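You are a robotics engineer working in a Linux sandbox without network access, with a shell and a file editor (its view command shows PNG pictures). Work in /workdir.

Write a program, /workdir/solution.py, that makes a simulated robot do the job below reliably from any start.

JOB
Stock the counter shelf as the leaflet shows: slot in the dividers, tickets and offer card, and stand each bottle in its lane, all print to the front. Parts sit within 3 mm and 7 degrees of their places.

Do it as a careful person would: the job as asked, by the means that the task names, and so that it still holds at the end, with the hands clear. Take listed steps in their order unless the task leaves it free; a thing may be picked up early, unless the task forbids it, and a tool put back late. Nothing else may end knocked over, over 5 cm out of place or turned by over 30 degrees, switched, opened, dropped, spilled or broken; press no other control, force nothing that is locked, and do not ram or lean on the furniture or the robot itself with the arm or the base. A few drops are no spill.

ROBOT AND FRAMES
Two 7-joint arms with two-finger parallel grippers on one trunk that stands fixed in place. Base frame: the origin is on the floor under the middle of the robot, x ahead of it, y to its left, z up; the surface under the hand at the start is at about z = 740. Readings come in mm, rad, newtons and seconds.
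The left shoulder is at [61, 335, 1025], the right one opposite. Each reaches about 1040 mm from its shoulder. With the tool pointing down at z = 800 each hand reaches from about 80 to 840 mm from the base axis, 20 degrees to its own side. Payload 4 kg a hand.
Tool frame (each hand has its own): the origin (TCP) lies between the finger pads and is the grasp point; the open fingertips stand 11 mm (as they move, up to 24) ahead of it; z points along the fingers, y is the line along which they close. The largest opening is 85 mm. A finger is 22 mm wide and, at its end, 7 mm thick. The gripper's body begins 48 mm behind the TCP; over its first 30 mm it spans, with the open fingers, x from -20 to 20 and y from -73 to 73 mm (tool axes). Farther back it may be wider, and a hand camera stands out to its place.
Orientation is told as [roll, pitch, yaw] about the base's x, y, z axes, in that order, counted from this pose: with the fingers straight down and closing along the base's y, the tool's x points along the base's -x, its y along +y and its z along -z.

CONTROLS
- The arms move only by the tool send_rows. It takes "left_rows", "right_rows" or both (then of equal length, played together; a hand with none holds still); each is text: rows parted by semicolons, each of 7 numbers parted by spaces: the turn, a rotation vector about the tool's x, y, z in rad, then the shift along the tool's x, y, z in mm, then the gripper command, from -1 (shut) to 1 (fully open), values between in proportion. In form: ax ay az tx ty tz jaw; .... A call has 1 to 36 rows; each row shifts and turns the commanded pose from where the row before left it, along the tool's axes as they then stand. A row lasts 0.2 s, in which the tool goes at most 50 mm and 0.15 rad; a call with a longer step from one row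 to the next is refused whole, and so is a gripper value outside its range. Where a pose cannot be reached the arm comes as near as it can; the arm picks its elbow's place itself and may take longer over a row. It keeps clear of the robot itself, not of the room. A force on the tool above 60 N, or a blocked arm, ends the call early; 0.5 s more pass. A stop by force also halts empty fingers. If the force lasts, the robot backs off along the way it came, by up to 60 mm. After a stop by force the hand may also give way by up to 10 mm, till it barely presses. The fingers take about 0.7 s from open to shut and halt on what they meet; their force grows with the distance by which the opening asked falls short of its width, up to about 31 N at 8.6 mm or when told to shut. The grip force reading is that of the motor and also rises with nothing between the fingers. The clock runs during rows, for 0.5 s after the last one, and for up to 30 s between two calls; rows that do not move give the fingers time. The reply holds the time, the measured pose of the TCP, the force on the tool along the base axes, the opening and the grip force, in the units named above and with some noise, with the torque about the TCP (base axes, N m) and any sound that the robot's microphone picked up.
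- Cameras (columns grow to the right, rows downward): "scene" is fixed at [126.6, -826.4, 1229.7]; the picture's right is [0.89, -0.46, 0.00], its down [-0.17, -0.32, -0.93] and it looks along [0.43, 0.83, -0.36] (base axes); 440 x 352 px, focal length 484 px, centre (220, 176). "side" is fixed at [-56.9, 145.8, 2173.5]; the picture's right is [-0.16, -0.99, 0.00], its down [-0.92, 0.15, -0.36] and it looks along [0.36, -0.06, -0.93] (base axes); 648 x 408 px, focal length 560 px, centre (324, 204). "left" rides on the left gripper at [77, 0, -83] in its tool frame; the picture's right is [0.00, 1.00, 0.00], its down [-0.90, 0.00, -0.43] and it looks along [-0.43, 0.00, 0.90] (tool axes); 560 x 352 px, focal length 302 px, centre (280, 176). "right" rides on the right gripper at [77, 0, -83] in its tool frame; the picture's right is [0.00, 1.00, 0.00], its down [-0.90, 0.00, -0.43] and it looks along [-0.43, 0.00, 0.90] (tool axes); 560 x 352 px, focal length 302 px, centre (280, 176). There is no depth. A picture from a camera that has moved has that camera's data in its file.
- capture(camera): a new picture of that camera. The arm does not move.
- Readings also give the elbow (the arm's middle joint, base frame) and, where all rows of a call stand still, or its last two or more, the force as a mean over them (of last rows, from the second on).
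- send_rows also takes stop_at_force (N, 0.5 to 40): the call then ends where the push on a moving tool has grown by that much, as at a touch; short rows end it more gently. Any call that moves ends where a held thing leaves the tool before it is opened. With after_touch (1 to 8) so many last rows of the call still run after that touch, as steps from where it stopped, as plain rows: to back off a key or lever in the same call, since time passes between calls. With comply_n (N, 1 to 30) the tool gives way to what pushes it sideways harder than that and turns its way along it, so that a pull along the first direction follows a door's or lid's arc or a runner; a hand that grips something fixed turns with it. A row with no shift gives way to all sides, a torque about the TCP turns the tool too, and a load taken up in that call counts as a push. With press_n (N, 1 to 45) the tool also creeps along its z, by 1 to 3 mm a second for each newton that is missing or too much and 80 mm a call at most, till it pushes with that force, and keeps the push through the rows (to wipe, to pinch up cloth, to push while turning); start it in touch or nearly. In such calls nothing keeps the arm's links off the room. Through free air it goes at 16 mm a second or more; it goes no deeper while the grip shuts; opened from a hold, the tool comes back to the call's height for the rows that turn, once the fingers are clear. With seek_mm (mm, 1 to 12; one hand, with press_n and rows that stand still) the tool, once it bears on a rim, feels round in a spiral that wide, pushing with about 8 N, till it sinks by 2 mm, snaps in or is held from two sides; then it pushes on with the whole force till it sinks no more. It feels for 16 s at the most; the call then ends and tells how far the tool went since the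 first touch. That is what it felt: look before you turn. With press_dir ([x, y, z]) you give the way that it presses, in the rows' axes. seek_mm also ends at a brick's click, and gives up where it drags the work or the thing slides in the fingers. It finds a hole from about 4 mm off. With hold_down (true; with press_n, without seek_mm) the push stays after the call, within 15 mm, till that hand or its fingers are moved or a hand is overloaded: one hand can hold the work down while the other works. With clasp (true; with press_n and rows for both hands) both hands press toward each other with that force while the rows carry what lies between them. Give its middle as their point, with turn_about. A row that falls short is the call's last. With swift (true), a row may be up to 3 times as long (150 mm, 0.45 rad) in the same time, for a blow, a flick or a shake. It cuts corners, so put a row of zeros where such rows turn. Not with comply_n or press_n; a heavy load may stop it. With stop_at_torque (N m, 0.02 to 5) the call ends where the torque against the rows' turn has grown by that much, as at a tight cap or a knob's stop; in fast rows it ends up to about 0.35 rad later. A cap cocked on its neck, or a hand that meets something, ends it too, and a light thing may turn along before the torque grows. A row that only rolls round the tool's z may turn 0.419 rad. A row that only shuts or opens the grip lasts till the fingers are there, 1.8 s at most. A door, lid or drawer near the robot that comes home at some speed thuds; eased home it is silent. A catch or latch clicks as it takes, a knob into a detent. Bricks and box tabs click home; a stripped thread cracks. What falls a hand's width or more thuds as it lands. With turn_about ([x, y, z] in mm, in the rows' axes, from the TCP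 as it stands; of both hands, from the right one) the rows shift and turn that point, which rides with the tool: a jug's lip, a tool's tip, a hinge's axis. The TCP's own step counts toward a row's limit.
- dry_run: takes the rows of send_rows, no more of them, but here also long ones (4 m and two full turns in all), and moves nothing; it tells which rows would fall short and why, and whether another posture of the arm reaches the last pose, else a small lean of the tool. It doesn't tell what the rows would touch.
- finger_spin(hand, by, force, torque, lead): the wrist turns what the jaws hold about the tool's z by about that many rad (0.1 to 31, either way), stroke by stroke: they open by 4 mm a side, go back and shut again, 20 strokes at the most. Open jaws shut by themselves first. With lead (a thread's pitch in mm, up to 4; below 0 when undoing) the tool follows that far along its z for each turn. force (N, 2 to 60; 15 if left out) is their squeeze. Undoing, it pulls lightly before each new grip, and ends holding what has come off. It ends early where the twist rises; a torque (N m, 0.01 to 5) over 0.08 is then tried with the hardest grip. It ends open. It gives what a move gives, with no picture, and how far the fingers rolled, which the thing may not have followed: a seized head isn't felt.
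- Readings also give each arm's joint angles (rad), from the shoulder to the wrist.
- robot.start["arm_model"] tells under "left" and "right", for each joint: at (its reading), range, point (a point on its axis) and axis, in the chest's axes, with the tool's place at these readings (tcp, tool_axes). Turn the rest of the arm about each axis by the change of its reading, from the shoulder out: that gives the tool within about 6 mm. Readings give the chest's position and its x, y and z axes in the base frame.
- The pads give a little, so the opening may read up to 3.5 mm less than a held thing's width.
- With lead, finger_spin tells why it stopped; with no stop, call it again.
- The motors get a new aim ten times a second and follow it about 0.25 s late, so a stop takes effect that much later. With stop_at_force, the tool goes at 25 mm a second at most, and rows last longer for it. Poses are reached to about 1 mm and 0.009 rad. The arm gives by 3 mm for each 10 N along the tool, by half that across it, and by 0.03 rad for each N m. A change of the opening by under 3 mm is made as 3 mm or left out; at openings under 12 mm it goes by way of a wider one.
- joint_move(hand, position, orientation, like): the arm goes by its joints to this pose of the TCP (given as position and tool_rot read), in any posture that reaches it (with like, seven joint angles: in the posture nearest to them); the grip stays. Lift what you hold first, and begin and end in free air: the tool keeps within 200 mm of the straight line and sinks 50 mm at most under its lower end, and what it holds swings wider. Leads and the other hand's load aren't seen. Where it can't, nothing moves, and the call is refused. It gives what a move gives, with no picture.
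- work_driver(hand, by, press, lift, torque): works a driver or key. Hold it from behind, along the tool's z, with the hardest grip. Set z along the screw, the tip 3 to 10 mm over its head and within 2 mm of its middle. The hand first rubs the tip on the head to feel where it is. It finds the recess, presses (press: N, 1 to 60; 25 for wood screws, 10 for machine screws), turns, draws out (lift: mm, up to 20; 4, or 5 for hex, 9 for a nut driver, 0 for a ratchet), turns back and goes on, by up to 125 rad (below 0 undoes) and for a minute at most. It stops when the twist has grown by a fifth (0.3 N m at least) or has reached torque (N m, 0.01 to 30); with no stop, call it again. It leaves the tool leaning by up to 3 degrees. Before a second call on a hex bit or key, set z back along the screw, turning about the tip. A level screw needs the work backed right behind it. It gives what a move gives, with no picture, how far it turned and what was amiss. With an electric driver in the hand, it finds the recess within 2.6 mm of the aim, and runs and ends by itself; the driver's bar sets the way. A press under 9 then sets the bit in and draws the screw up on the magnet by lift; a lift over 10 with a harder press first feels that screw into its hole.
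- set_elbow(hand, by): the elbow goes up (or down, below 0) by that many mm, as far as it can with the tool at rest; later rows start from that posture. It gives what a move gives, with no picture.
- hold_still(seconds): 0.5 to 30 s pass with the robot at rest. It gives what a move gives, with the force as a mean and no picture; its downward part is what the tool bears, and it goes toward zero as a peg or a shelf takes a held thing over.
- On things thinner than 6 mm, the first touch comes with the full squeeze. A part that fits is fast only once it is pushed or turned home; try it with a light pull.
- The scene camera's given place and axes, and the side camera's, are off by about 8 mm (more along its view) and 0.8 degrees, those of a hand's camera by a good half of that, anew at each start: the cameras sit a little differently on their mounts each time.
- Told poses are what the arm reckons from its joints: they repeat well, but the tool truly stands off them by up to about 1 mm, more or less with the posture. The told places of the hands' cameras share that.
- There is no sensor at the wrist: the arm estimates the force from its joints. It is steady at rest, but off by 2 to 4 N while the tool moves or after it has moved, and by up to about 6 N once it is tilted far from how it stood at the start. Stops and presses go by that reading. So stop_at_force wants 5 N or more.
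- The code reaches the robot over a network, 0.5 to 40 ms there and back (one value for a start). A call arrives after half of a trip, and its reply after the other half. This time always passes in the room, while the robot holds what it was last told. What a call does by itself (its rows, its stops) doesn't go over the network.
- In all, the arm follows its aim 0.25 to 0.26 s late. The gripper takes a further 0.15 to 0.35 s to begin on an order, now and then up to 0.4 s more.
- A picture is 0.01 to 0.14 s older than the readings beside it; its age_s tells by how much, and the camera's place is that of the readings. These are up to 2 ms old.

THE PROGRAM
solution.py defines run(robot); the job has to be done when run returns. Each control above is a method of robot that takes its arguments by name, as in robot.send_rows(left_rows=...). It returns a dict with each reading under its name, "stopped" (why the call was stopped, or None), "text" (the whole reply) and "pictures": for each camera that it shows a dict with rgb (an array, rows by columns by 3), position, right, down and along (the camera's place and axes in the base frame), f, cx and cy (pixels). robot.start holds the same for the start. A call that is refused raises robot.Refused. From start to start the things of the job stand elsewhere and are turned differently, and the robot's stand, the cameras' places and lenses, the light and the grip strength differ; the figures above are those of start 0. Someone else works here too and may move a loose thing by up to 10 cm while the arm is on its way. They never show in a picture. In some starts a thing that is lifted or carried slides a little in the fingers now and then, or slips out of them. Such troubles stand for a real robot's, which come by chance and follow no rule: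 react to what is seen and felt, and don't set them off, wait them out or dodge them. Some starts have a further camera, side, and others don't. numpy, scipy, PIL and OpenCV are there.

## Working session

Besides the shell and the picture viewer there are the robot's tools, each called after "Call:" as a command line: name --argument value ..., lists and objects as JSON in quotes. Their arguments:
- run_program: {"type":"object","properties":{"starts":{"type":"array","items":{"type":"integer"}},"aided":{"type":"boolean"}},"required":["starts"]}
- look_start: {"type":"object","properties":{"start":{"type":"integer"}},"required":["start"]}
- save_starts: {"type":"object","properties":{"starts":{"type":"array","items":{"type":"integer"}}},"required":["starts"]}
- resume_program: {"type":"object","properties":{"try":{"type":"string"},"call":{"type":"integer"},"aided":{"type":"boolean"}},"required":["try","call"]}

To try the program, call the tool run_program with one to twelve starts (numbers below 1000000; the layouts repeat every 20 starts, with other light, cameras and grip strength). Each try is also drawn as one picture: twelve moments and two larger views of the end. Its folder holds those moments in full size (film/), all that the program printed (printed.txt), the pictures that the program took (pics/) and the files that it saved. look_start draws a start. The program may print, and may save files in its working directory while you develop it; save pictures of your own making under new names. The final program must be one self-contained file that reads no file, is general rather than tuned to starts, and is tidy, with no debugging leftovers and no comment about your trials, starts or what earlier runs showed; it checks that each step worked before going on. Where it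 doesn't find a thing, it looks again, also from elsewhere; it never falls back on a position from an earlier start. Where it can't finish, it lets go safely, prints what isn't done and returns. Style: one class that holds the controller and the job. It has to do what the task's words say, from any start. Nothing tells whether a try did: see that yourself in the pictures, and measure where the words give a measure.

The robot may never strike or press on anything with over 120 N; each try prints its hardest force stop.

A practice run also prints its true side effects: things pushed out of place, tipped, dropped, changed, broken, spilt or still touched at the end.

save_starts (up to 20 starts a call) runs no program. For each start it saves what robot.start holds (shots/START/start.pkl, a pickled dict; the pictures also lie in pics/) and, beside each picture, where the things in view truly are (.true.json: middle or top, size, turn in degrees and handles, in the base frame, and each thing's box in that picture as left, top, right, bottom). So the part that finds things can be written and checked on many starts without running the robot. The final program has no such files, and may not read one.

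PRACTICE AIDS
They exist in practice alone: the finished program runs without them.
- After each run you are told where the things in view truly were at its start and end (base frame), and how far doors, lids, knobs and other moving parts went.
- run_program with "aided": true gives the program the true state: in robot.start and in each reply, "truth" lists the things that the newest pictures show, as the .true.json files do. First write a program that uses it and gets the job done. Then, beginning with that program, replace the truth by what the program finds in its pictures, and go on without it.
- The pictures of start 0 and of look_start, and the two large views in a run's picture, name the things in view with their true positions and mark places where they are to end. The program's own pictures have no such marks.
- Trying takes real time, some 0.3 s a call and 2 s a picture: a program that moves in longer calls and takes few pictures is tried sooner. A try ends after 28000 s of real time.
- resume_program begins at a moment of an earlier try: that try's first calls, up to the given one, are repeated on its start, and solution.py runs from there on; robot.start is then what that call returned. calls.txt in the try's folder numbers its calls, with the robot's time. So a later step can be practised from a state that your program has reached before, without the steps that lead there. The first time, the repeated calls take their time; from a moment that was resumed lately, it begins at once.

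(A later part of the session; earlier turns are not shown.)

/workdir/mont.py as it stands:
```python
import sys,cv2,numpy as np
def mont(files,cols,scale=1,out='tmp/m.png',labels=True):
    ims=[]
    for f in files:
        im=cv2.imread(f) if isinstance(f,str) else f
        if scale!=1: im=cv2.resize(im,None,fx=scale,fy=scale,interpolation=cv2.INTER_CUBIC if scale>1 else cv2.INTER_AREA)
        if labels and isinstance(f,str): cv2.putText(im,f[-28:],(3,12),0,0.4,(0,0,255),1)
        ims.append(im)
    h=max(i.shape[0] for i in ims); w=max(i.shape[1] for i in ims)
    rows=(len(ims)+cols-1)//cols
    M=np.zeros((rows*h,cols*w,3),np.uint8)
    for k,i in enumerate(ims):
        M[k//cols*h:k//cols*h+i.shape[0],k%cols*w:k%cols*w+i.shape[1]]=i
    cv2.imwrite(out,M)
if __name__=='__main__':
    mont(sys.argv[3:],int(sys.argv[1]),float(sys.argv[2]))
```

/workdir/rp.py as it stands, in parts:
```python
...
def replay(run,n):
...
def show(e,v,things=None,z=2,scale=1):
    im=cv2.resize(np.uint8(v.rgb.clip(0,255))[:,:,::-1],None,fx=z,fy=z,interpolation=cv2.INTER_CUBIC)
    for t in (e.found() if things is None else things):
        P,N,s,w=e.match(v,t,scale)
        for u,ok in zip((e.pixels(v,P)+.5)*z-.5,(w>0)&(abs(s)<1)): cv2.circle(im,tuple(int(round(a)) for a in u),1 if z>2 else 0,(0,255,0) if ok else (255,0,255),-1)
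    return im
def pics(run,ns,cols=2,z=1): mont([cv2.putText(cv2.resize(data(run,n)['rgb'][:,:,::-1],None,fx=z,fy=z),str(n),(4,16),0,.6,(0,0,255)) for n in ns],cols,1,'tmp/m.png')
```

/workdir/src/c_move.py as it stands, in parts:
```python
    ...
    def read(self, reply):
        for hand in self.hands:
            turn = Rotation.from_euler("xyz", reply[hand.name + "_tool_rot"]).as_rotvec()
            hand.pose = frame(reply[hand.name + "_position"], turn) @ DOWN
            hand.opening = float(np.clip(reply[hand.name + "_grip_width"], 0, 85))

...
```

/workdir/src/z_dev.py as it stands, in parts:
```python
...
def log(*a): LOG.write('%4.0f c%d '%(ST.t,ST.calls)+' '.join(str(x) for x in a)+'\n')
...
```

Call:
run_program --starts '[20,21,24]' --aided true

```text
start 20: the program ran to its end; ended at 657 s after 350 calls; force stops 0; side effects: none; picture: runs/013_start20/film.png
truly, at the start (base frame, mm): counter shelf middle [577.0, 26.0, 827.0], turned 85.0 degrees; shelf divider middle [340.0, 150.0, 776.0], turned -84.0 degrees; shelf divider middle [377.0, 155.0, 776.0], turned -84.0 degrees; shelf divider middle [351.0, 49.0, 776.0], turned -84.0 degrees; shelf divider middle [388.0, 53.0, 776.0], turned -84.0 degrees; shelf ticket middle [408.0, -128.0, 768.0], turned -84.0 degrees; shelf ticket middle [362.0, -52.0, 768.0], turned -84.0 degrees; shelf ticket middle [441.0, -84.0, 768.0], turned -84.0 degrees; shelf ticket middle [370.0, -132.0, 768.0], turned -84.0 degrees; shelf ticket middle [399.0, -48.0, 768.0], turned -84.0 degrees; special offer card middle [421.0, 108.0, 787.0], turned -84.0 degrees; small toilet gel bottle middle [452.0, -243.0, 819.0], turned -64.0 degrees; small toilet gel bottle middle [547.0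, -329.0, 819.0], turned 116.0 degrees; small floor cleaner bottle middle [463.0, -338.0, 819.0], turned -9.0 degrees; small floor cleaner bottle middle [621.0, -224.0, 819.0], turned -119.0 degrees; small dish liquid bottle middle [546.0, -216.0, 819.0], turned -130.0 degrees
truly, at the end (base frame, mm): counter shelf middle [577.0, 26.0, 827.0], turned 85.0 degrees; shelf divider middle [340.0, 150.0, 776.0], turned -84.0 degrees; shelf divider middle [377.0, 155.0, 776.0], turned -84.0 degrees; shelf divider middle [351.0, 49.0, 776.0], turned -84.0 degrees; shelf divider middle [388.0, 53.0, 776.0], turned -84.0 degrees; shelf ticket middle [408.0, -128.0, 768.0], turned -84.0 degrees; shelf ticket middle [362.0, -52.0, 768.0], turned -84.0 degrees; shelf ticket middle [441.0, -84.0, 768.0], turned -84.0 degrees; shelf ticket middle [370.0, -132.0, 768.0], turned -84.0 degrees; shelf ticket middle [399.0, -48.0, 768.0], turned -84.0 degrees; special offer card middle [511.0, 31.0, 940.0], turned 85.0 degrees; small toilet gel bottle middle [452.0, -243.0, 819.0], turned -64.0 degrees; small toilet gel bottle middle [547.0, -329.0, 819.0], turned 116.0 degrees; small floor cleaner bottle middle [463.0, -338.0, 819.0], turned -9.0 degrees; small floor cleaner bottle middle [621.0, -224.0, 819.0], turned -119.0 degrees; small dish liquid bottle middle [546.0, -216.0, 819.0], turned -130.0 degrees

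start 21: the program ran to its end; ended at 399 s after 199 calls; force stops 0; side effects: none; picture: runs/013_start21/film.png
truly, at the start (base frame, mm): counter shelf middle [620.0, 19.0, 827.0], turned -94.0 degrees; shelf divider middle [440.0, 192.0, 776.0], turned -96.0 degrees; shelf divider middle [478.0, 188.0, 776.0], turned -96.0 degrees; shelf divider middle [429.0, 91.0, 776.0], turned -96.0 degrees; shelf divider middle [466.0, 86.0, 776.0], turned -96.0 degrees; shelf ticket middle [447.0, -95.0, 768.0], turned -96.0 degrees; shelf ticket middle [418.0, -11.0, 768.0], turned -96.0 degrees; shelf ticket middle [489.0, -59.0, 768.0], turned -96.0 degrees; shelf ticket middle [409.0, -90.0, 768.0], turned -96.0 degrees; shelf ticket middle [455.0, -15.0, 768.0], turned -96.0 degrees; special offer card middle [510.0, 133.0, 787.0], turned -96.0 degrees; small toilet gel bottle middle [484.0, -230.0, 819.0], turned -73.0 degrees; small toilet gel bottle middle [582.0, -335.0, 819.0], turned -103.0 degrees; small floor cleaner bottle middle [480.0, -326.0, 819.0], turned -18.0 degrees; small floor cleaner bottle middle [665.0, -232.0, 819.0], turned -146.0 degrees; small dish liquid bottle middle [569.0, -234.0, 819.0], turned 37.0 degrees
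truly, at the end (base frame, mm): counter shelf middle [620.0, 19.0, 827.0], turned -94.0 degrees; shelf divider middle [440.0, 192.0, 776.0], turned -96.0 degrees; shelf divider middle [478.0, 188.0, 776.0], turned -96.0 degrees; shelf divider middle [429.0, 91.0, 776.0], turned -96.0 degrees; shelf divider middle [466.0, 86.0, 776.0], turned -96.0 degrees; shelf ticket middle [447.0, -95.0, 768.0], turned -96.0 degrees; shelf ticket middle [418.0, -11.0, 768.0], turned -96.0 degrees; shelf ticket middle [489.0, -59.0, 768.0], turned -96.0 degrees; shelf ticket middle [409.0, -90.0, 768.0], turned -96.0 degrees; shelf ticket middle [455.0, -15.0, 768.0], turned -96.0 degrees; special offer card middle [510.0, 133.0, 787.0], turned -96.0 degrees; small toilet gel bottle middle [484.0, -230.0, 819.0], turned -73.0 degrees; small toilet gel bottle middle [582.0, -335.0, 819.0], turned -103.0 degrees; small floor cleaner bottle middle [480.0, -326.0, 819.0], turned -18.0 degrees; small floor cleaner bottle middle [665.0, -232.0, 819.0], turned -146.0 degrees; small dish liquid bottle middle [569.0, -234.0, 819.0], turned 37.0 degrees
Setback: the left hand has lost its part
Setback: the red bottle 3 is not seen in the hand
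Setback: the red bottle 3 is not seen in the hand
Setback: the red bottle 3 is not seen in the hand
Setback: the red bottle 3 is not seen in the hand
Setback: the red bottle 3 is not seen in the hand
Setback: the red bottle 3 is not seen in the hand
Setback: the red bottle 3 is not seen in the hand
Setback: the red bottle 3 is not seen in the hand
Setback: the red bottle 3 is not seen in the hand
Setback: the red bottle 3 is not seen in the hand
Setback: the red bottle 3 is not seen in the hand
Setback: the red bottle 3 is not seen in the hand
Setback: the red bottle 3 is not seen in the hand
Stopped, as the red bottle 3 cannot be put down. Not done: red bottle, red bottle, card.

start 24: the program ran to its end; ended at 753 s after 472 calls; force stops 0; side effects: none; picture: runs/013_start24/film.png
truly, at the start (base frame, mm): counter shelf middle [528.0, 38.0, 827.0], turned -94.0 degrees; shelf divider middle [351.0, 160.0, 776.0], turned -100.0 degrees; shelf divider middle [389.0, 154.0, 776.0], turned -100.0 degrees; shelf divider middle [334.0, 60.0, 776.0], turned -100.0 degrees; shelf divider middle [371.0, 53.0, 776.0], turned -100.0 degrees; shelf ticket middle [340.0, -126.0, 768.0], turned -100.0 degrees; shelf ticket middle [316.0, -41.0, 768.0], turned -100.0 degrees; shelf ticket middle [384.0, -93.0, 768.0], turned -100.0 degrees; shelf ticket middle [302.0, -119.0, 768.0], turned -100.0 degrees; shelf ticket middle [353.0, -47.0, 768.0], turned -100.0 degrees; special offer card middle [417.0, 97.0, 787.0], turned -100.0 degrees; small toilet gel bottle middle [366.0, -259.0, 819.0], turned -72.0 degrees; small toilet gel bottle middle [448.0, -357.0, 819.0], turned 108.0 degrees; small floor cleaner bottle middle [363.0, -355.0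, 819.0], turned -17.0 degrees; small floor cleaner bottle middle [536.0, -264.0, 819.0], turned -127.0 degrees; small dish liquid bottle middle [451.0, -261.0, 819.0], turned 38.0 degrees
truly, at the end (base frame, mm): counter shelf middle [528.0, 38.0, 827.0], turned -94.0 degrees; shelf divider middle [350.0, 160.0, 776.0], turned -100.0 degrees; shelf divider middle [388.0, 154.0, 776.0], turned -100.0 degrees; shelf divider middle [333.0, 60.0, 776.0], turned -100.0 degrees; shelf divider middle [370.0, 54.0, 776.0], turned -100.0 degrees; shelf ticket middle [340.0, -126.0, 768.0], turned -100.0 degrees; shelf ticket middle [316.0, -41.0, 768.0], turned -100.0 degrees; shelf ticket middle [384.0, -93.0, 768.0], turned -100.0 degrees; shelf ticket middle [302.0, -119.0, 768.0], turned -100.0 degrees; shelf ticket middle [353.0, -47.0, 768.0], turned -100.0 degrees; special offer card middle [413.0, 75.0, 803.0], turned -100.0 degrees; small toilet gel bottle middle [366.0, -259.0, 819.0], turned -72.0 degrees; small toilet gel bottle middle [448.0, -357.0, 819.0], turned 108.0 degrees; small floor cleaner bottle middle [363.0, -355.0, 819.0], turned -17.0 degrees; small floor cleaner bottle middle [536.0, -264.0, 819.0], turned -127.0 degrees; small dish liquid bottle middle [451.0, -261.0, 819.0], turned 38.0 degrees
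Setback: the card 0 does not go into its place
Setback: the card 0 does not go into its place
Setback: the card 0 does not go into its place
Setback: the card 0 does not go into its place
Stopped, as the card 0 cannot be put down. Not done: card.
```

```bash
cd /workdir && cat > lg.sh <<'E'
#!/bin/bash
# lg.sh RUN PATTERN : condensed logs
for d in runs/$1*; do echo "== $d"; grep -E "$2" $d/log.txt | sed -E 's/in tool//; s/grip .* (t[0-9.]+)$/grip \1/; s/ T\?//; s/  +/ /g; s/\[ /[/g; s/ \]/]/g' | cut -c1-${3:-130}; done
E
chmod +x lg.sh; ./lg.sh 013 "PICK|LOAD|INSPECT|SOUND|END|PRINT|DRY|release"
```

```text
== runs/013_start20
 54 c34 PICK red bottle 9 red left 0.15 [586.7 314.3 761.2] y-81.7 t89.9 grip t56.2
 119 c52 LOAD left w 25.5 [-3.1 0.5 -19.9] y-1.4 t45.0 world tilt 24
 122 c55 LOAD left w 25.5 [-2.6 -0.3 -21.] y-1.7 t45.1 world tilt 45
 137 c59 LOAD left w 25.5 [-3.5 0. -19.9] y-1.6 t44.6 world tilt 1
 144 c62 LOAD left w 25.5 [-3. 0. -19.9] y-1.5 t44.6 world tilt 0
 153 c67 release [18.7 -136.1 146.7] y179.8 t0.6 F [-1.8, -1.4, 1.8]
 160 c72 INSPECT red bottle 9 False [-0.7 -0.3 -0.1] [0. 0. -179.4] real 303 cpu 57
 160 c72 PICK red bottle 9 red left 0.43 [571.4 163.3 886.6] y-5.6 t0.3 grip t0.0
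 182 c87 LOAD left w 25.2 [-0.8 -0.2 -12.9] y-29.9 t1.0 world tilt 2
 189 c90 LOAD left w 25.2 [-0.3 0.1 -13.6] y-29.9 t0.9 world tilt 0
 198 c95 release [20.2 -135.8 146.7] y-0.2 t0.3 F [-2.2, 0.1, -0.7]
 210 c101 INSPECT red bottle 9 True [-0.4 0.2 -0.1] [-0.1 -0.1 1.7] real 389 cpu 59
 210 c101 PICK red bottle 4 red left 0.25 [506.3 302.7 760.8] y-81.8 t90.2 grip t67.5
 238 c113 LOAD left w 25.5 [-2.9 0.1 -18.7] y-0.1 t65.9 world tilt 34
 242 c116 LOAD left w 25.5 [-3.8 -0.2 -17.5] y-0.2 t65.2 world tilt 48
 260 c121 LOAD left w 25.5 [-5.9 -0.1 -15.3] y-0.4 t39.4 world tilt 25
 265 c124 LOAD left w 25.5 [-5.7 0.1 -15.8] y-0.3 t39.5 world tilt 33
 268 c127 LOAD left w 25.5 [-6.1 -0.2 -15.5] y-0.3 t39.5 world tilt 0
 275 c130 LOAD left w 25.5 [-5.8 0.2 -15.3] y-0.4 t39.3 world tilt 0
 284 c135 release [20.3 136.7 146.4] y-179.7 t0.4 F [-3.3, -2.2, 0.9]
 287 c137 INSPECT red bottle 4 False [0. 204.6 0.] [-0. 0. 180.] real 502 cpu 61
 287 c137 PICK red bottle 4 red right 0.48 [544.4 -106.7 887.] y-5.1 t0.1 grip t11.2
 321 c155 LOAD right w 25.5 [0.4 0.5 -17.7] y-15.4 t11.8 world tilt 0
 328 c158 LOAD right w 25.5 [0.6 0.3 -17.3] y-15.3 t11.7 world tilt 0
 337 c163 release [20.6 -67.9 147.4] y-0.1 t0.2 F [0.9, -0.3, -0.3]
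 348 c169 INSPECT red bottle 4 True [0.4 0.1 0.2] [-0. -0. 0.5] real 584 cpu 63
 348 c169 PICK red bottle 3 red right 0.19 [344.7 279.5 760.7] y-81.7 t90.1 grip t67.5
 372 c183 LOAD right w 25.5 [-3.3 0.4 -19.2] y0.2 t67.3 world tilt 91
 376 c186 LOAD right w 25.5 [-3.3 0.5 -19.8] y0.3 t67.7 world tilt 40
 379 c189 LOAD right w 25.5 [-3.4 0.3 -18.3] y0.3 t66.7 world tilt 1
 386 c192 LOAD right w 25.5 [-3.2 0.1 -19.5] y0.2 t67.6 world tilt 1
 392 c194 release [-20.8 -136.3 146.7] y180.0 t0.2 F [2.6, 0.4, 3.2]
 399 c199 INSPECT red bottle 3 False [0.4 -0.3 -0.2] [-0. 0.1 176.8] real 658 cpu 64
 399 c199 PICK red bottle 3 red left 0.44 [608.4 161.1 886.8] y-8.2 t0.1 grip t0.0
 431 c216 LOAD left w 25.5 [0.5 0.4 -15.9] y164.5 t0.2 world tilt 1
 438 c219 LOAD left w 25.5 [0.5 0. -16.1] y165.0 t0.3 world tilt 0
 447 c224 release [-20. -136.3 147.5] y-0.2 t0.3 F [-2.6, -0.1, -0.9]
 452 c229 INSPECT red bottle 3 True [0.1 -0.2 -0.1] [-0. -0. -1.1] real 734 cpu 66
 452 c229 PICK red bottle 8 red left 0.19 [406.4 417.1 760.6] y98.5 t90.3 grip t56.2
 475 c243 LOAD left w 25.5 [-2.7 0.2 -19.] y-1.6 t44.0 world tilt 23
 478 c246 LOAD left w 25.5 [-3.3 0.4 -20.2] y-2.4 t34.8 world tilt 35
 481 c249 LOAD left w 25.5 [-3.8 0.3 -18.9] y-2.4 t34.0 world tilt 0
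 488 c252 LOAD left w 25.5 [-3.9 0.3 -18.7] y-2.6 t34.0 world tilt 0
 497 c257 release [415.2 357.9 882.6] y60.2 t0.6 F [-3.0, -1.3, -0.2]
 500 c259 INSPECT red bottle 8 False [210.2 -247.8 -5.1] [-0.1 0.1 -115.] real 802 cpu 67
 500 c259 PICK red bottle 8 red left 0.40 [415.2 358. 882.8] y60.0 t0.0 grip t11.2
 520 c273 LOAD left w 25.5 [-0.1 0.2 -15.5] y-0.0 t11.3 world tilt 0
 527 c276 LOAD left w 25.5 [0.3 -0.1 -16.4] y0.1 t11.1 world tilt 0
 536 c281 release [-19.9 -67.3 147.6] y-0.2 t0.5 F [-2.5, -0.4, -0.3]
 547 c287 INSPECT red bottle 8 False [0.7 1.9 -0.2] [0. -0. 4.6] real 862 cpu 68
 547 c287 PICK red bottle 8 red left 0.40 [602.1 91.3 887.2] y179.6 t0.2 grip t22.5
 569 c302 LOAD left w 25.5 [1.5 -0.1 -18.6] y-0.1 t22.1 world tilt 1
 576 c305 LOAD left w 25.5 [0.8 -0.1 -17.2] y0.1 t22.2 world tilt 0
 584 c309 release [-19.8 -67.7 148.6] y-0.1 t0.0 F [-3.1, -0.4, 0.6]
 595 c315 INSPECT red bottle 8 True [1.9 1. 0.] [0. -0. 1.5] real 921 cpu 70
 604 c321 PICK card 0 None left 0.00 [420.5 109. 815.8] y6.1 t0.0 grip t11.2
 637 c342 release [65.7 0.4 229.2] y0.1 t0.1 F [-2.7, 0.2, 4.4] Terr [0.7 1.3 0.4] 0 tt0
 652 c348 INSPECT card 0 True [-0.2 0.2 1.6] [0.4 -0.1 -0.] Terr [-0.4 1. 0.5] 0 tt0 real 996 cpu 72
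 657 c350 END real 1001
== runs/013_start21
 54 c34 PICK red bottle 4 red left 0.15 [691.2 299.4 760.7] y-96.7 t90.2 grip t56.2
 118 c52 LOAD left w 25.6 [-4. 0.3 -19.1] y-2.3 t40.4 world tilt 31
 122 c55 LOAD left w 25.6 [-4.5 -0. -19.4] y-4.1 t38.8 world tilt 33
 143 c60 LOAD left w 25.2 [-6.3 0.5 -22.2] y-6.1 t38.5 world tilt 0
 150 c63 LOAD left w 25.2 [-6.3 -0.1 -22.2] y-6.1 t38.5 world tilt 0
 159 c68 release [21.9 -136.9 145.4] y0.1 t0.3 F [-0.1, -1.3, -1.1]
 164 c73 INSPECT red bottle 4 True [0.6 -0.1 -0.3] [-0. 0. 0.2] real 315 cpu 53
 164 c73 PICK red bottle 8 red left 0.16 [610.5 308.7 761.4] y-96.5 t89.9 grip t56.2
 195 c88 LOAD left w 25.6 [-3.8 0.2 -19.7] y1.6 t41.7 world tilt 24
 198 c91 LOAD left w 25.6 [-4. -0.1 -19.2] y2.1 t36.8 world tilt 32
 217 c96 LOAD left w 25.6 [-4. -0. -18.9] y2.4 t36.3 world tilt 0
 225 c99 LOAD left w 25.6 [-4.3 0.1 -19.2] y2.5 t36.2 world tilt 0
 230 c104 PRINT Setback: the left hand has lost its part
 247 c115 INSPECT red bottle 8 False [-0.3 -1.1 -0.6] [0.1 0.1 5.5] real 446 cpu 56
 247 c115 PICK red bottle 8 red right 0.45 [635.4 -50.5 886.8] y1.9 t0.1 grip t22.5
 271 c131 LOAD right w 25.6 [1.4 0.9 -19.] y166.5 t22.1 world tilt 1
 278 c134 LOAD right w 25.6 [1.1 0.9 -18.5] y166.4 t22.0 world tilt 0
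 287 c139 release [20.9 -68.5 147.2] y0.1 t0.3 F [-0.4, -0.4, -2.2]
 297 c144 INSPECT red bottle 8 True [-0.2 -0.2 0.2] [-0.1 0.1 1.7] real 515 cpu 58
 297 c144 PICK red bottle 3 red right 0.15 [448. 327.8 761.2] y-96.6 t89.9 grip t56.2
 321 c158 PRINT Setback: the red bottle 3 is not seen in the hand
 326 c161 PRINT Setback: the red bottle 3 is not seen in the hand
 332 c164 PRINT Setback: the red bottle 3 is not seen in the hand
 336 c167 PRINT Setback: the red bottle 3 is not seen in the hand
 340 c170 PRINT Setback: the red bottle 3 is not seen in the hand
 345 c173 PRINT Setback: the red bottle 3 is not seen in the hand
 349 c176 PRINT Setback: the red bottle 3 is not seen in the hand
 353 c179 PRINT Setback: the red bottle 3 is not seen in the hand
 357 c182 PRINT Setback: the red bottle 3 is not seen in the hand
 361 c185 PRINT Setback: the red bottle 3 is not seen in the hand
 367 c188 PRINT Setback: the red bottle 3 is not seen in the hand
 370 c190 PRINT Setback: the red bottle 3 is not seen in the hand
 373 c192 PRINT Setback: the red bottle 3 is not seen in the hand
 373 c192 PRINT Stopped, as the red bottle 3 cannot be put down. Not done: red bottle, red bottle, card.
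 388 c194 release [334.5 310.4 807.2] y5.5 t37.5 F [-0.5, -0.3, -1.0]
 399 c199 END real 715
== runs/013_start24
 54 c34 PICK red bottle 9 red right 0.23 [551.3 283.3 761.4] y-95.9 t90.1 grip t56.2
 109 c49 LOAD right w 25.2 [-5.5 0.5 -18.9] y8.0 t5.9 world tilt 53
 116 c52 LOAD right w 25.2 [-6.6 0.3 -17.7] y8.2 t1.0 world tilt 4
 124 c55 LOAD right w 25.2 [-6.7 0.7 -17.6] y8.2 t0.9 world tilt 0
 132 c60 release [20.7 -136.3 146.6] y0.0 t0.2 F [-0.6, 3.1, -3.2]
 137 c65 INSPECT red bottle 9 True [0. 0.1 -0.1] [-0.1 0.1 0.1] real 266 cpu 57
 137 c65 PICK red bottle 8 red left 0.17 [632.1 274.8 761.4] y-95.9 t90.3 grip t56.2
 172 c83 LOAD left w 25.5 [-4.9 -0.2 -18.6] y-3.2 t33.6 world tilt 18
 176 c86 LOAD left w 25.5 [-4.7 0.3 -20.] y-3.1 t30.8 world tilt 30
 192 c90 LOAD left w 25.2 [-4.6 0.1 -20.1] y-5.3 t30.2 world tilt 1
 200 c93 LOAD left w 25.2 [-4.7 0. -19.8] y-5.4 t30.1 world tilt 0
 208 c98 release [20.8 -67.7 146.] y0.1 t0.1 F [-0.2, 1.0, -2.3]
 214 c103 INSPECT red bottle 8 True [-0.2 -0.1 0.1] [0.1 0. 0.3] real 394 cpu 60
 214 c103 PICK red bottle 3 red right 0.15 [388.6 301.2 760.5] y-96.1 t90.0 grip t67.5
 246 c120 LOAD right w 25.5 [-4.2 0.7 -18.9] y0.2 t65.5 world tilt 99
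 250 c123 LOAD right w 25.5 [-4.3 0.2 -19.6] y-0.4 t55.9 world tilt 39
 254 c126 LOAD right w 25.5 [-5.1 0.8 -16.7] y-0.2 t53.8 world tilt 2
 264 c129 LOAD right w 25.5 [-5.2 0.7 -16.4] y-0.1 t53.7 world tilt 0
 272 c134 release [-20.2 -136.7 147.3] y0.3 t0.0 F [1.2, 1.9, -1.5]
 279 c139 INSPECT red bottle 3 False [-1.6 -0.7 1.3] [-0.3 0.2 0.6] real 488 cpu 61
 279 c139 PICK red bottle 3 red right 0.46 [496.3 -97. 887.7] y-3.4 t0.2 grip t0.0
 301 c154 LOAD right w 25.5 [0.1 0.7 -16.2] y179.4 t0.4 world tilt 1
 308 c157 LOAD right w 25.5 [0.4 0.8 -16.4] y179.4 t0.3 world tilt 0
 314 c159 release [-20.3 -136.2 147.5] y0.0 t0.1 F [0.0, 1.7, -3.0]
 326 c165 INSPECT red bottle 3 True [-0.3 0. 0.4] [-0. 0. 0.4] real 551 cpu 63
 326 c165 PICK red bottle 4 red left 0.20 [482.8 419.4 761.1] y83.9 t89.8 grip t56.2
 352 c181 LOAD left w 25.5 [-4.1 -0.2 -18.5] y2.6 t34.0 world tilt 13
 358 c184 LOAD left w 25.5 [-4.1 0.3 -20.] y2.8 t29.2 world tilt 29
 361 c187 LOAD left w 25.5 [-3.9 -0. -19.3] y3.1 t28.9 world tilt 0
 368 c190 LOAD left w 25.5 [-4.4 -0.1 -18.1] y3.2 t28.7 world tilt 0
 377 c195 release [-21.1 -69. 147.3] y0.1 t0.2 F [-1.7, 1.5, -0.8]
 382 c200 INSPECT red bottle 4 True [0.3 -0.6 0.4] [-0. -0.1 -0.4] real 644 cpu 65
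 391 c206 PICK card 0 None left 0.00 [421.5 121.6 815.8] y-10.0 t0.1 grip t11.2
 460 c274 PRINT Setback: the card 0 does not go into its place
 505 c324 PRINT Setback: the card 0 does not go into its place
 625 c396 PRINT Setback: the card 0 does not go into its place
 744 c467 PRINT Setback: the card 0 does not go into its place
 744 c467 PRINT Stopped, as the card 0 cannot be put down. Not done: card.
 745 c468 release [417.5 100.8 827.1] y-10.2 t0.8 F [0.8, 1.3, 0.2] Terr [5.5 26.3 -5.9] -0 tt20
 753 c472 END real 1396
```

```bash
cd /workdir && awk '/PICK card/{f=1} f' runs/013_start24/log.txt | head -34 | sed -E 's/  +/ /g' | cut -c1-170; grep -B3 -A1 "lost its" runs/013_start21/log.txt | cut -c1-200; python - <<'E'
from rp import *
import re
L=open('runs/013_start24/log.txt').read(); n=int(re.findall(r'look#(\d+)',L[L.index('PICK card'):])[0])
ims=[]
for k in (0,1,2,3):
    e,v=replay('013_start24',n+k); ims.append(show(e,v,[e.by['card 0']],2)[:,260:860])
mont(ims,4,.75,'tmp/m.png')
E
```

```text
 391 c206 PICK card 0 None left 0.00 [421.5 121.6 815.8] y-10.0 t0.1 grip [ 0. 3.3 17.1] y90.0 t11.2
 397 c210 look#40 left [422. 125.2 889. ] y79.8 t11.3 w 15.0 q567 [-0.4 0.8 1.7] model -1.2 s0.00
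 397 c210 fit rack 603/868 d [ 0.5 -3.6 0.4] [ 0.1 -0.2 -0.1] [368.5 37.6 740.6] y-10.0 t0.2 
 397 c210 fit card 0 127/173 d [0. 0. 0.] [-0. 0. -0.] Terr [ 4.2 20.9 1. ] -0 tt0
 406 c218 held w 2.0 Terr [ 3.8 21.1 -0.1] -0 tt0
 411 c221 look#41 left [ 595.4 37.8 1020.8] y86.1 t11.2 w 2.0 q567 [-0.3 1.5 1.3] model -1.1 s0.59
 411 c221 fit card 0 94/101 d [-0.4 -0. 0.7] [-0.7 0. -0. ] Terr [ 1.5 21.2 0.3] 0 tt0
 411 c221 fit shelf 851/1162 d [0.1 0.3 0.1] [ 0. -0. -0.1] Terr [-0.3 -0. 0.3] 0 tt0
 417 c226 stopped: stopped in row 4 (left hand): the force on the tool changed by as much as w [2.0, 40.1] [[594.3, 37.1, 998.4]]
 418 c229 look#42 left [ 593.2 38.2 1021.5] y86.1 t11.1 w 2.0 q567 [-0.3 1.5 1.3] model -1.1 s0.58
 418 c229 fit card 0 94/101 d [-0.1 0. 1.9] [-0.8 -0.1 -0. ] Terr [ 0.9 20.6 2.2] 0 tt0
 418 c229 fit shelf 850/1152 d [ 0.1 -0.2 0.4] [-0. 0. -0.] Terr [-0.2 -0.2 0.6] 0 tt0
 424 c234 stopped: stopped in row 4 (left hand): the force on the tool changed by as much as w [2.0, 40.1] [[594.5, 38.2, 1001.2]]
 425 c237 look#43 left [ 593.6 35.3 1021.8] y86.1 t11.1 w 2.0 q567 [-0.3 1.5 1.3] model -1.1 s0.59
 425 c237 fit card 0 93/100 d [-0.3 0. 2.4] [-1.1 -0.1 -0. ] Terr [ 1. 20.6 4.1] 0 tt1
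 425 c237 fit shelf 856/1139 d [0.1 0. 0.5] [-0. 0. -0.] Terr [-0.1 -0.2 0.7] 0 tt0
 431 c242 stopped: stopped in row 2 (left hand): the force on the tool changed by as much as w [2.0, 40.1] [[594.5, 34.5, 1002.3]]
 432 c245 look#44 left [ 595.3 36.6 1019.2] y86.1 t10.0 w 2.0 q567 [-0.3 1.5 1.3] model -1.1 s0.60
 432 c245 fit card 0 90/98 d [-0.3 -0. 0.8] [-0.4 -0. -0. ] Terr [ 1.5 19.5 5.2] 0 tt2
 432 c245 fit shelf 832/1142 d [-0.3 0. 0.1] [ 0. -0. -0.] Terr [-0.5 -0.1 0.3] 0 tt0
 438 c250 stopped: stopped in row 3 (left hand): the force on the tool changed by as much as w [2.0, 40.1] [[595.8, 35.9, 1001.3]]
 440 c253 look#45 left [ 592.8 36.8 1019.6] y86.0 t10.4 w 2.0 q567 [-0.3 1.5 1.3] model -1.1 s0.59
 440 c253 fit card 0 58/102 d [ 0.4 -0. -0.8] [ 0.3 -0. 0. ] Terr [ 1.7 20.7 3. ] -0 tt1
 440 c253 fit shelf 819/1132 d [ 0.3 -0.1 0.3] [-0. 0. -0.] Terr [-0.1 -0.3 0.5] 0 tt0
 446 c258 stopped: stopped in row 4 (left hand): the force on the tool changed by as much as w [2.0, 40.1] [[592.8, 36.0, 1001.3]]
 447 c261 look#46 left [ 594.7 39.5 1019.4] y86.0 t9.9 w 2.0 q567 [-0.3 1.5 1.3] model -1.1 s0.61
 447 c261 fit card 0 90/99 d [ 0.2 -0. 1.8] [-0.7 -0.2 0. ] Terr [ 2.1 20.3 5.4] 0 tt1
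 447 c261 fit shelf 833/1134 d [ 0.1 -0. 0.4] [-0. 0.1 -0. ] Terr [ 0.1 -0.3 0.6] -0 tt0
 453 c266 stopped: stopped in row 4 (left hand): the force on the tool changed by as much as w [2.0, 40.1] [[595.5, 39.4, 999.9]]
 454 c269 look#47 left [ 594.4 33.2 1019.1] y86.2 t10.1 w 2.0 q567 [-0.3 1.5 1.3] model -1.1 s0.61
 454 c269 fit card 0 92/99 d [-0.1 -0. 2.1] [-1.2 -0.1 -0. ] Terr [ 1.6 20.6 5.4] 0 tt1
 454 c269 fit shelf 809/1106 d [-0. -0.1 0.3] [-0. 0. 0.] Terr [-0. -0.4 0.5] 0 tt0
 460 c274 stopped: stopped in row 3 (left hand): the force on the tool changed by as much as w [2.0, 40.1] [[594.4, 32.7, 999.6]]
 460 c274 PRINT Setback: the card 0 does not go into its place
 225 c99   fit red bottle 8 441/470 d [-0.   0.2 -0.4] [-0.  -0.1  0.1]  T?
 225 c99   LOAD left w 25.6 in tool [ -4.3   0.1 -19.2] y2.5 t36.2 world tilt 0
 230 c104   stopped: stopped in row 6 (left hand): the held thing left the tool; the commanded p [0.0, 85.3] [[627.6, -49.6, 944.2]]
 230 c104 PRINT Setback: the left hand has lost its part
 236 c109  look#22 left [496.4 -40.6 998.9] y29.3 t17.3 w 39.9 q567 [-0.1  0.9  2. ] model -1.7 s0.08
```

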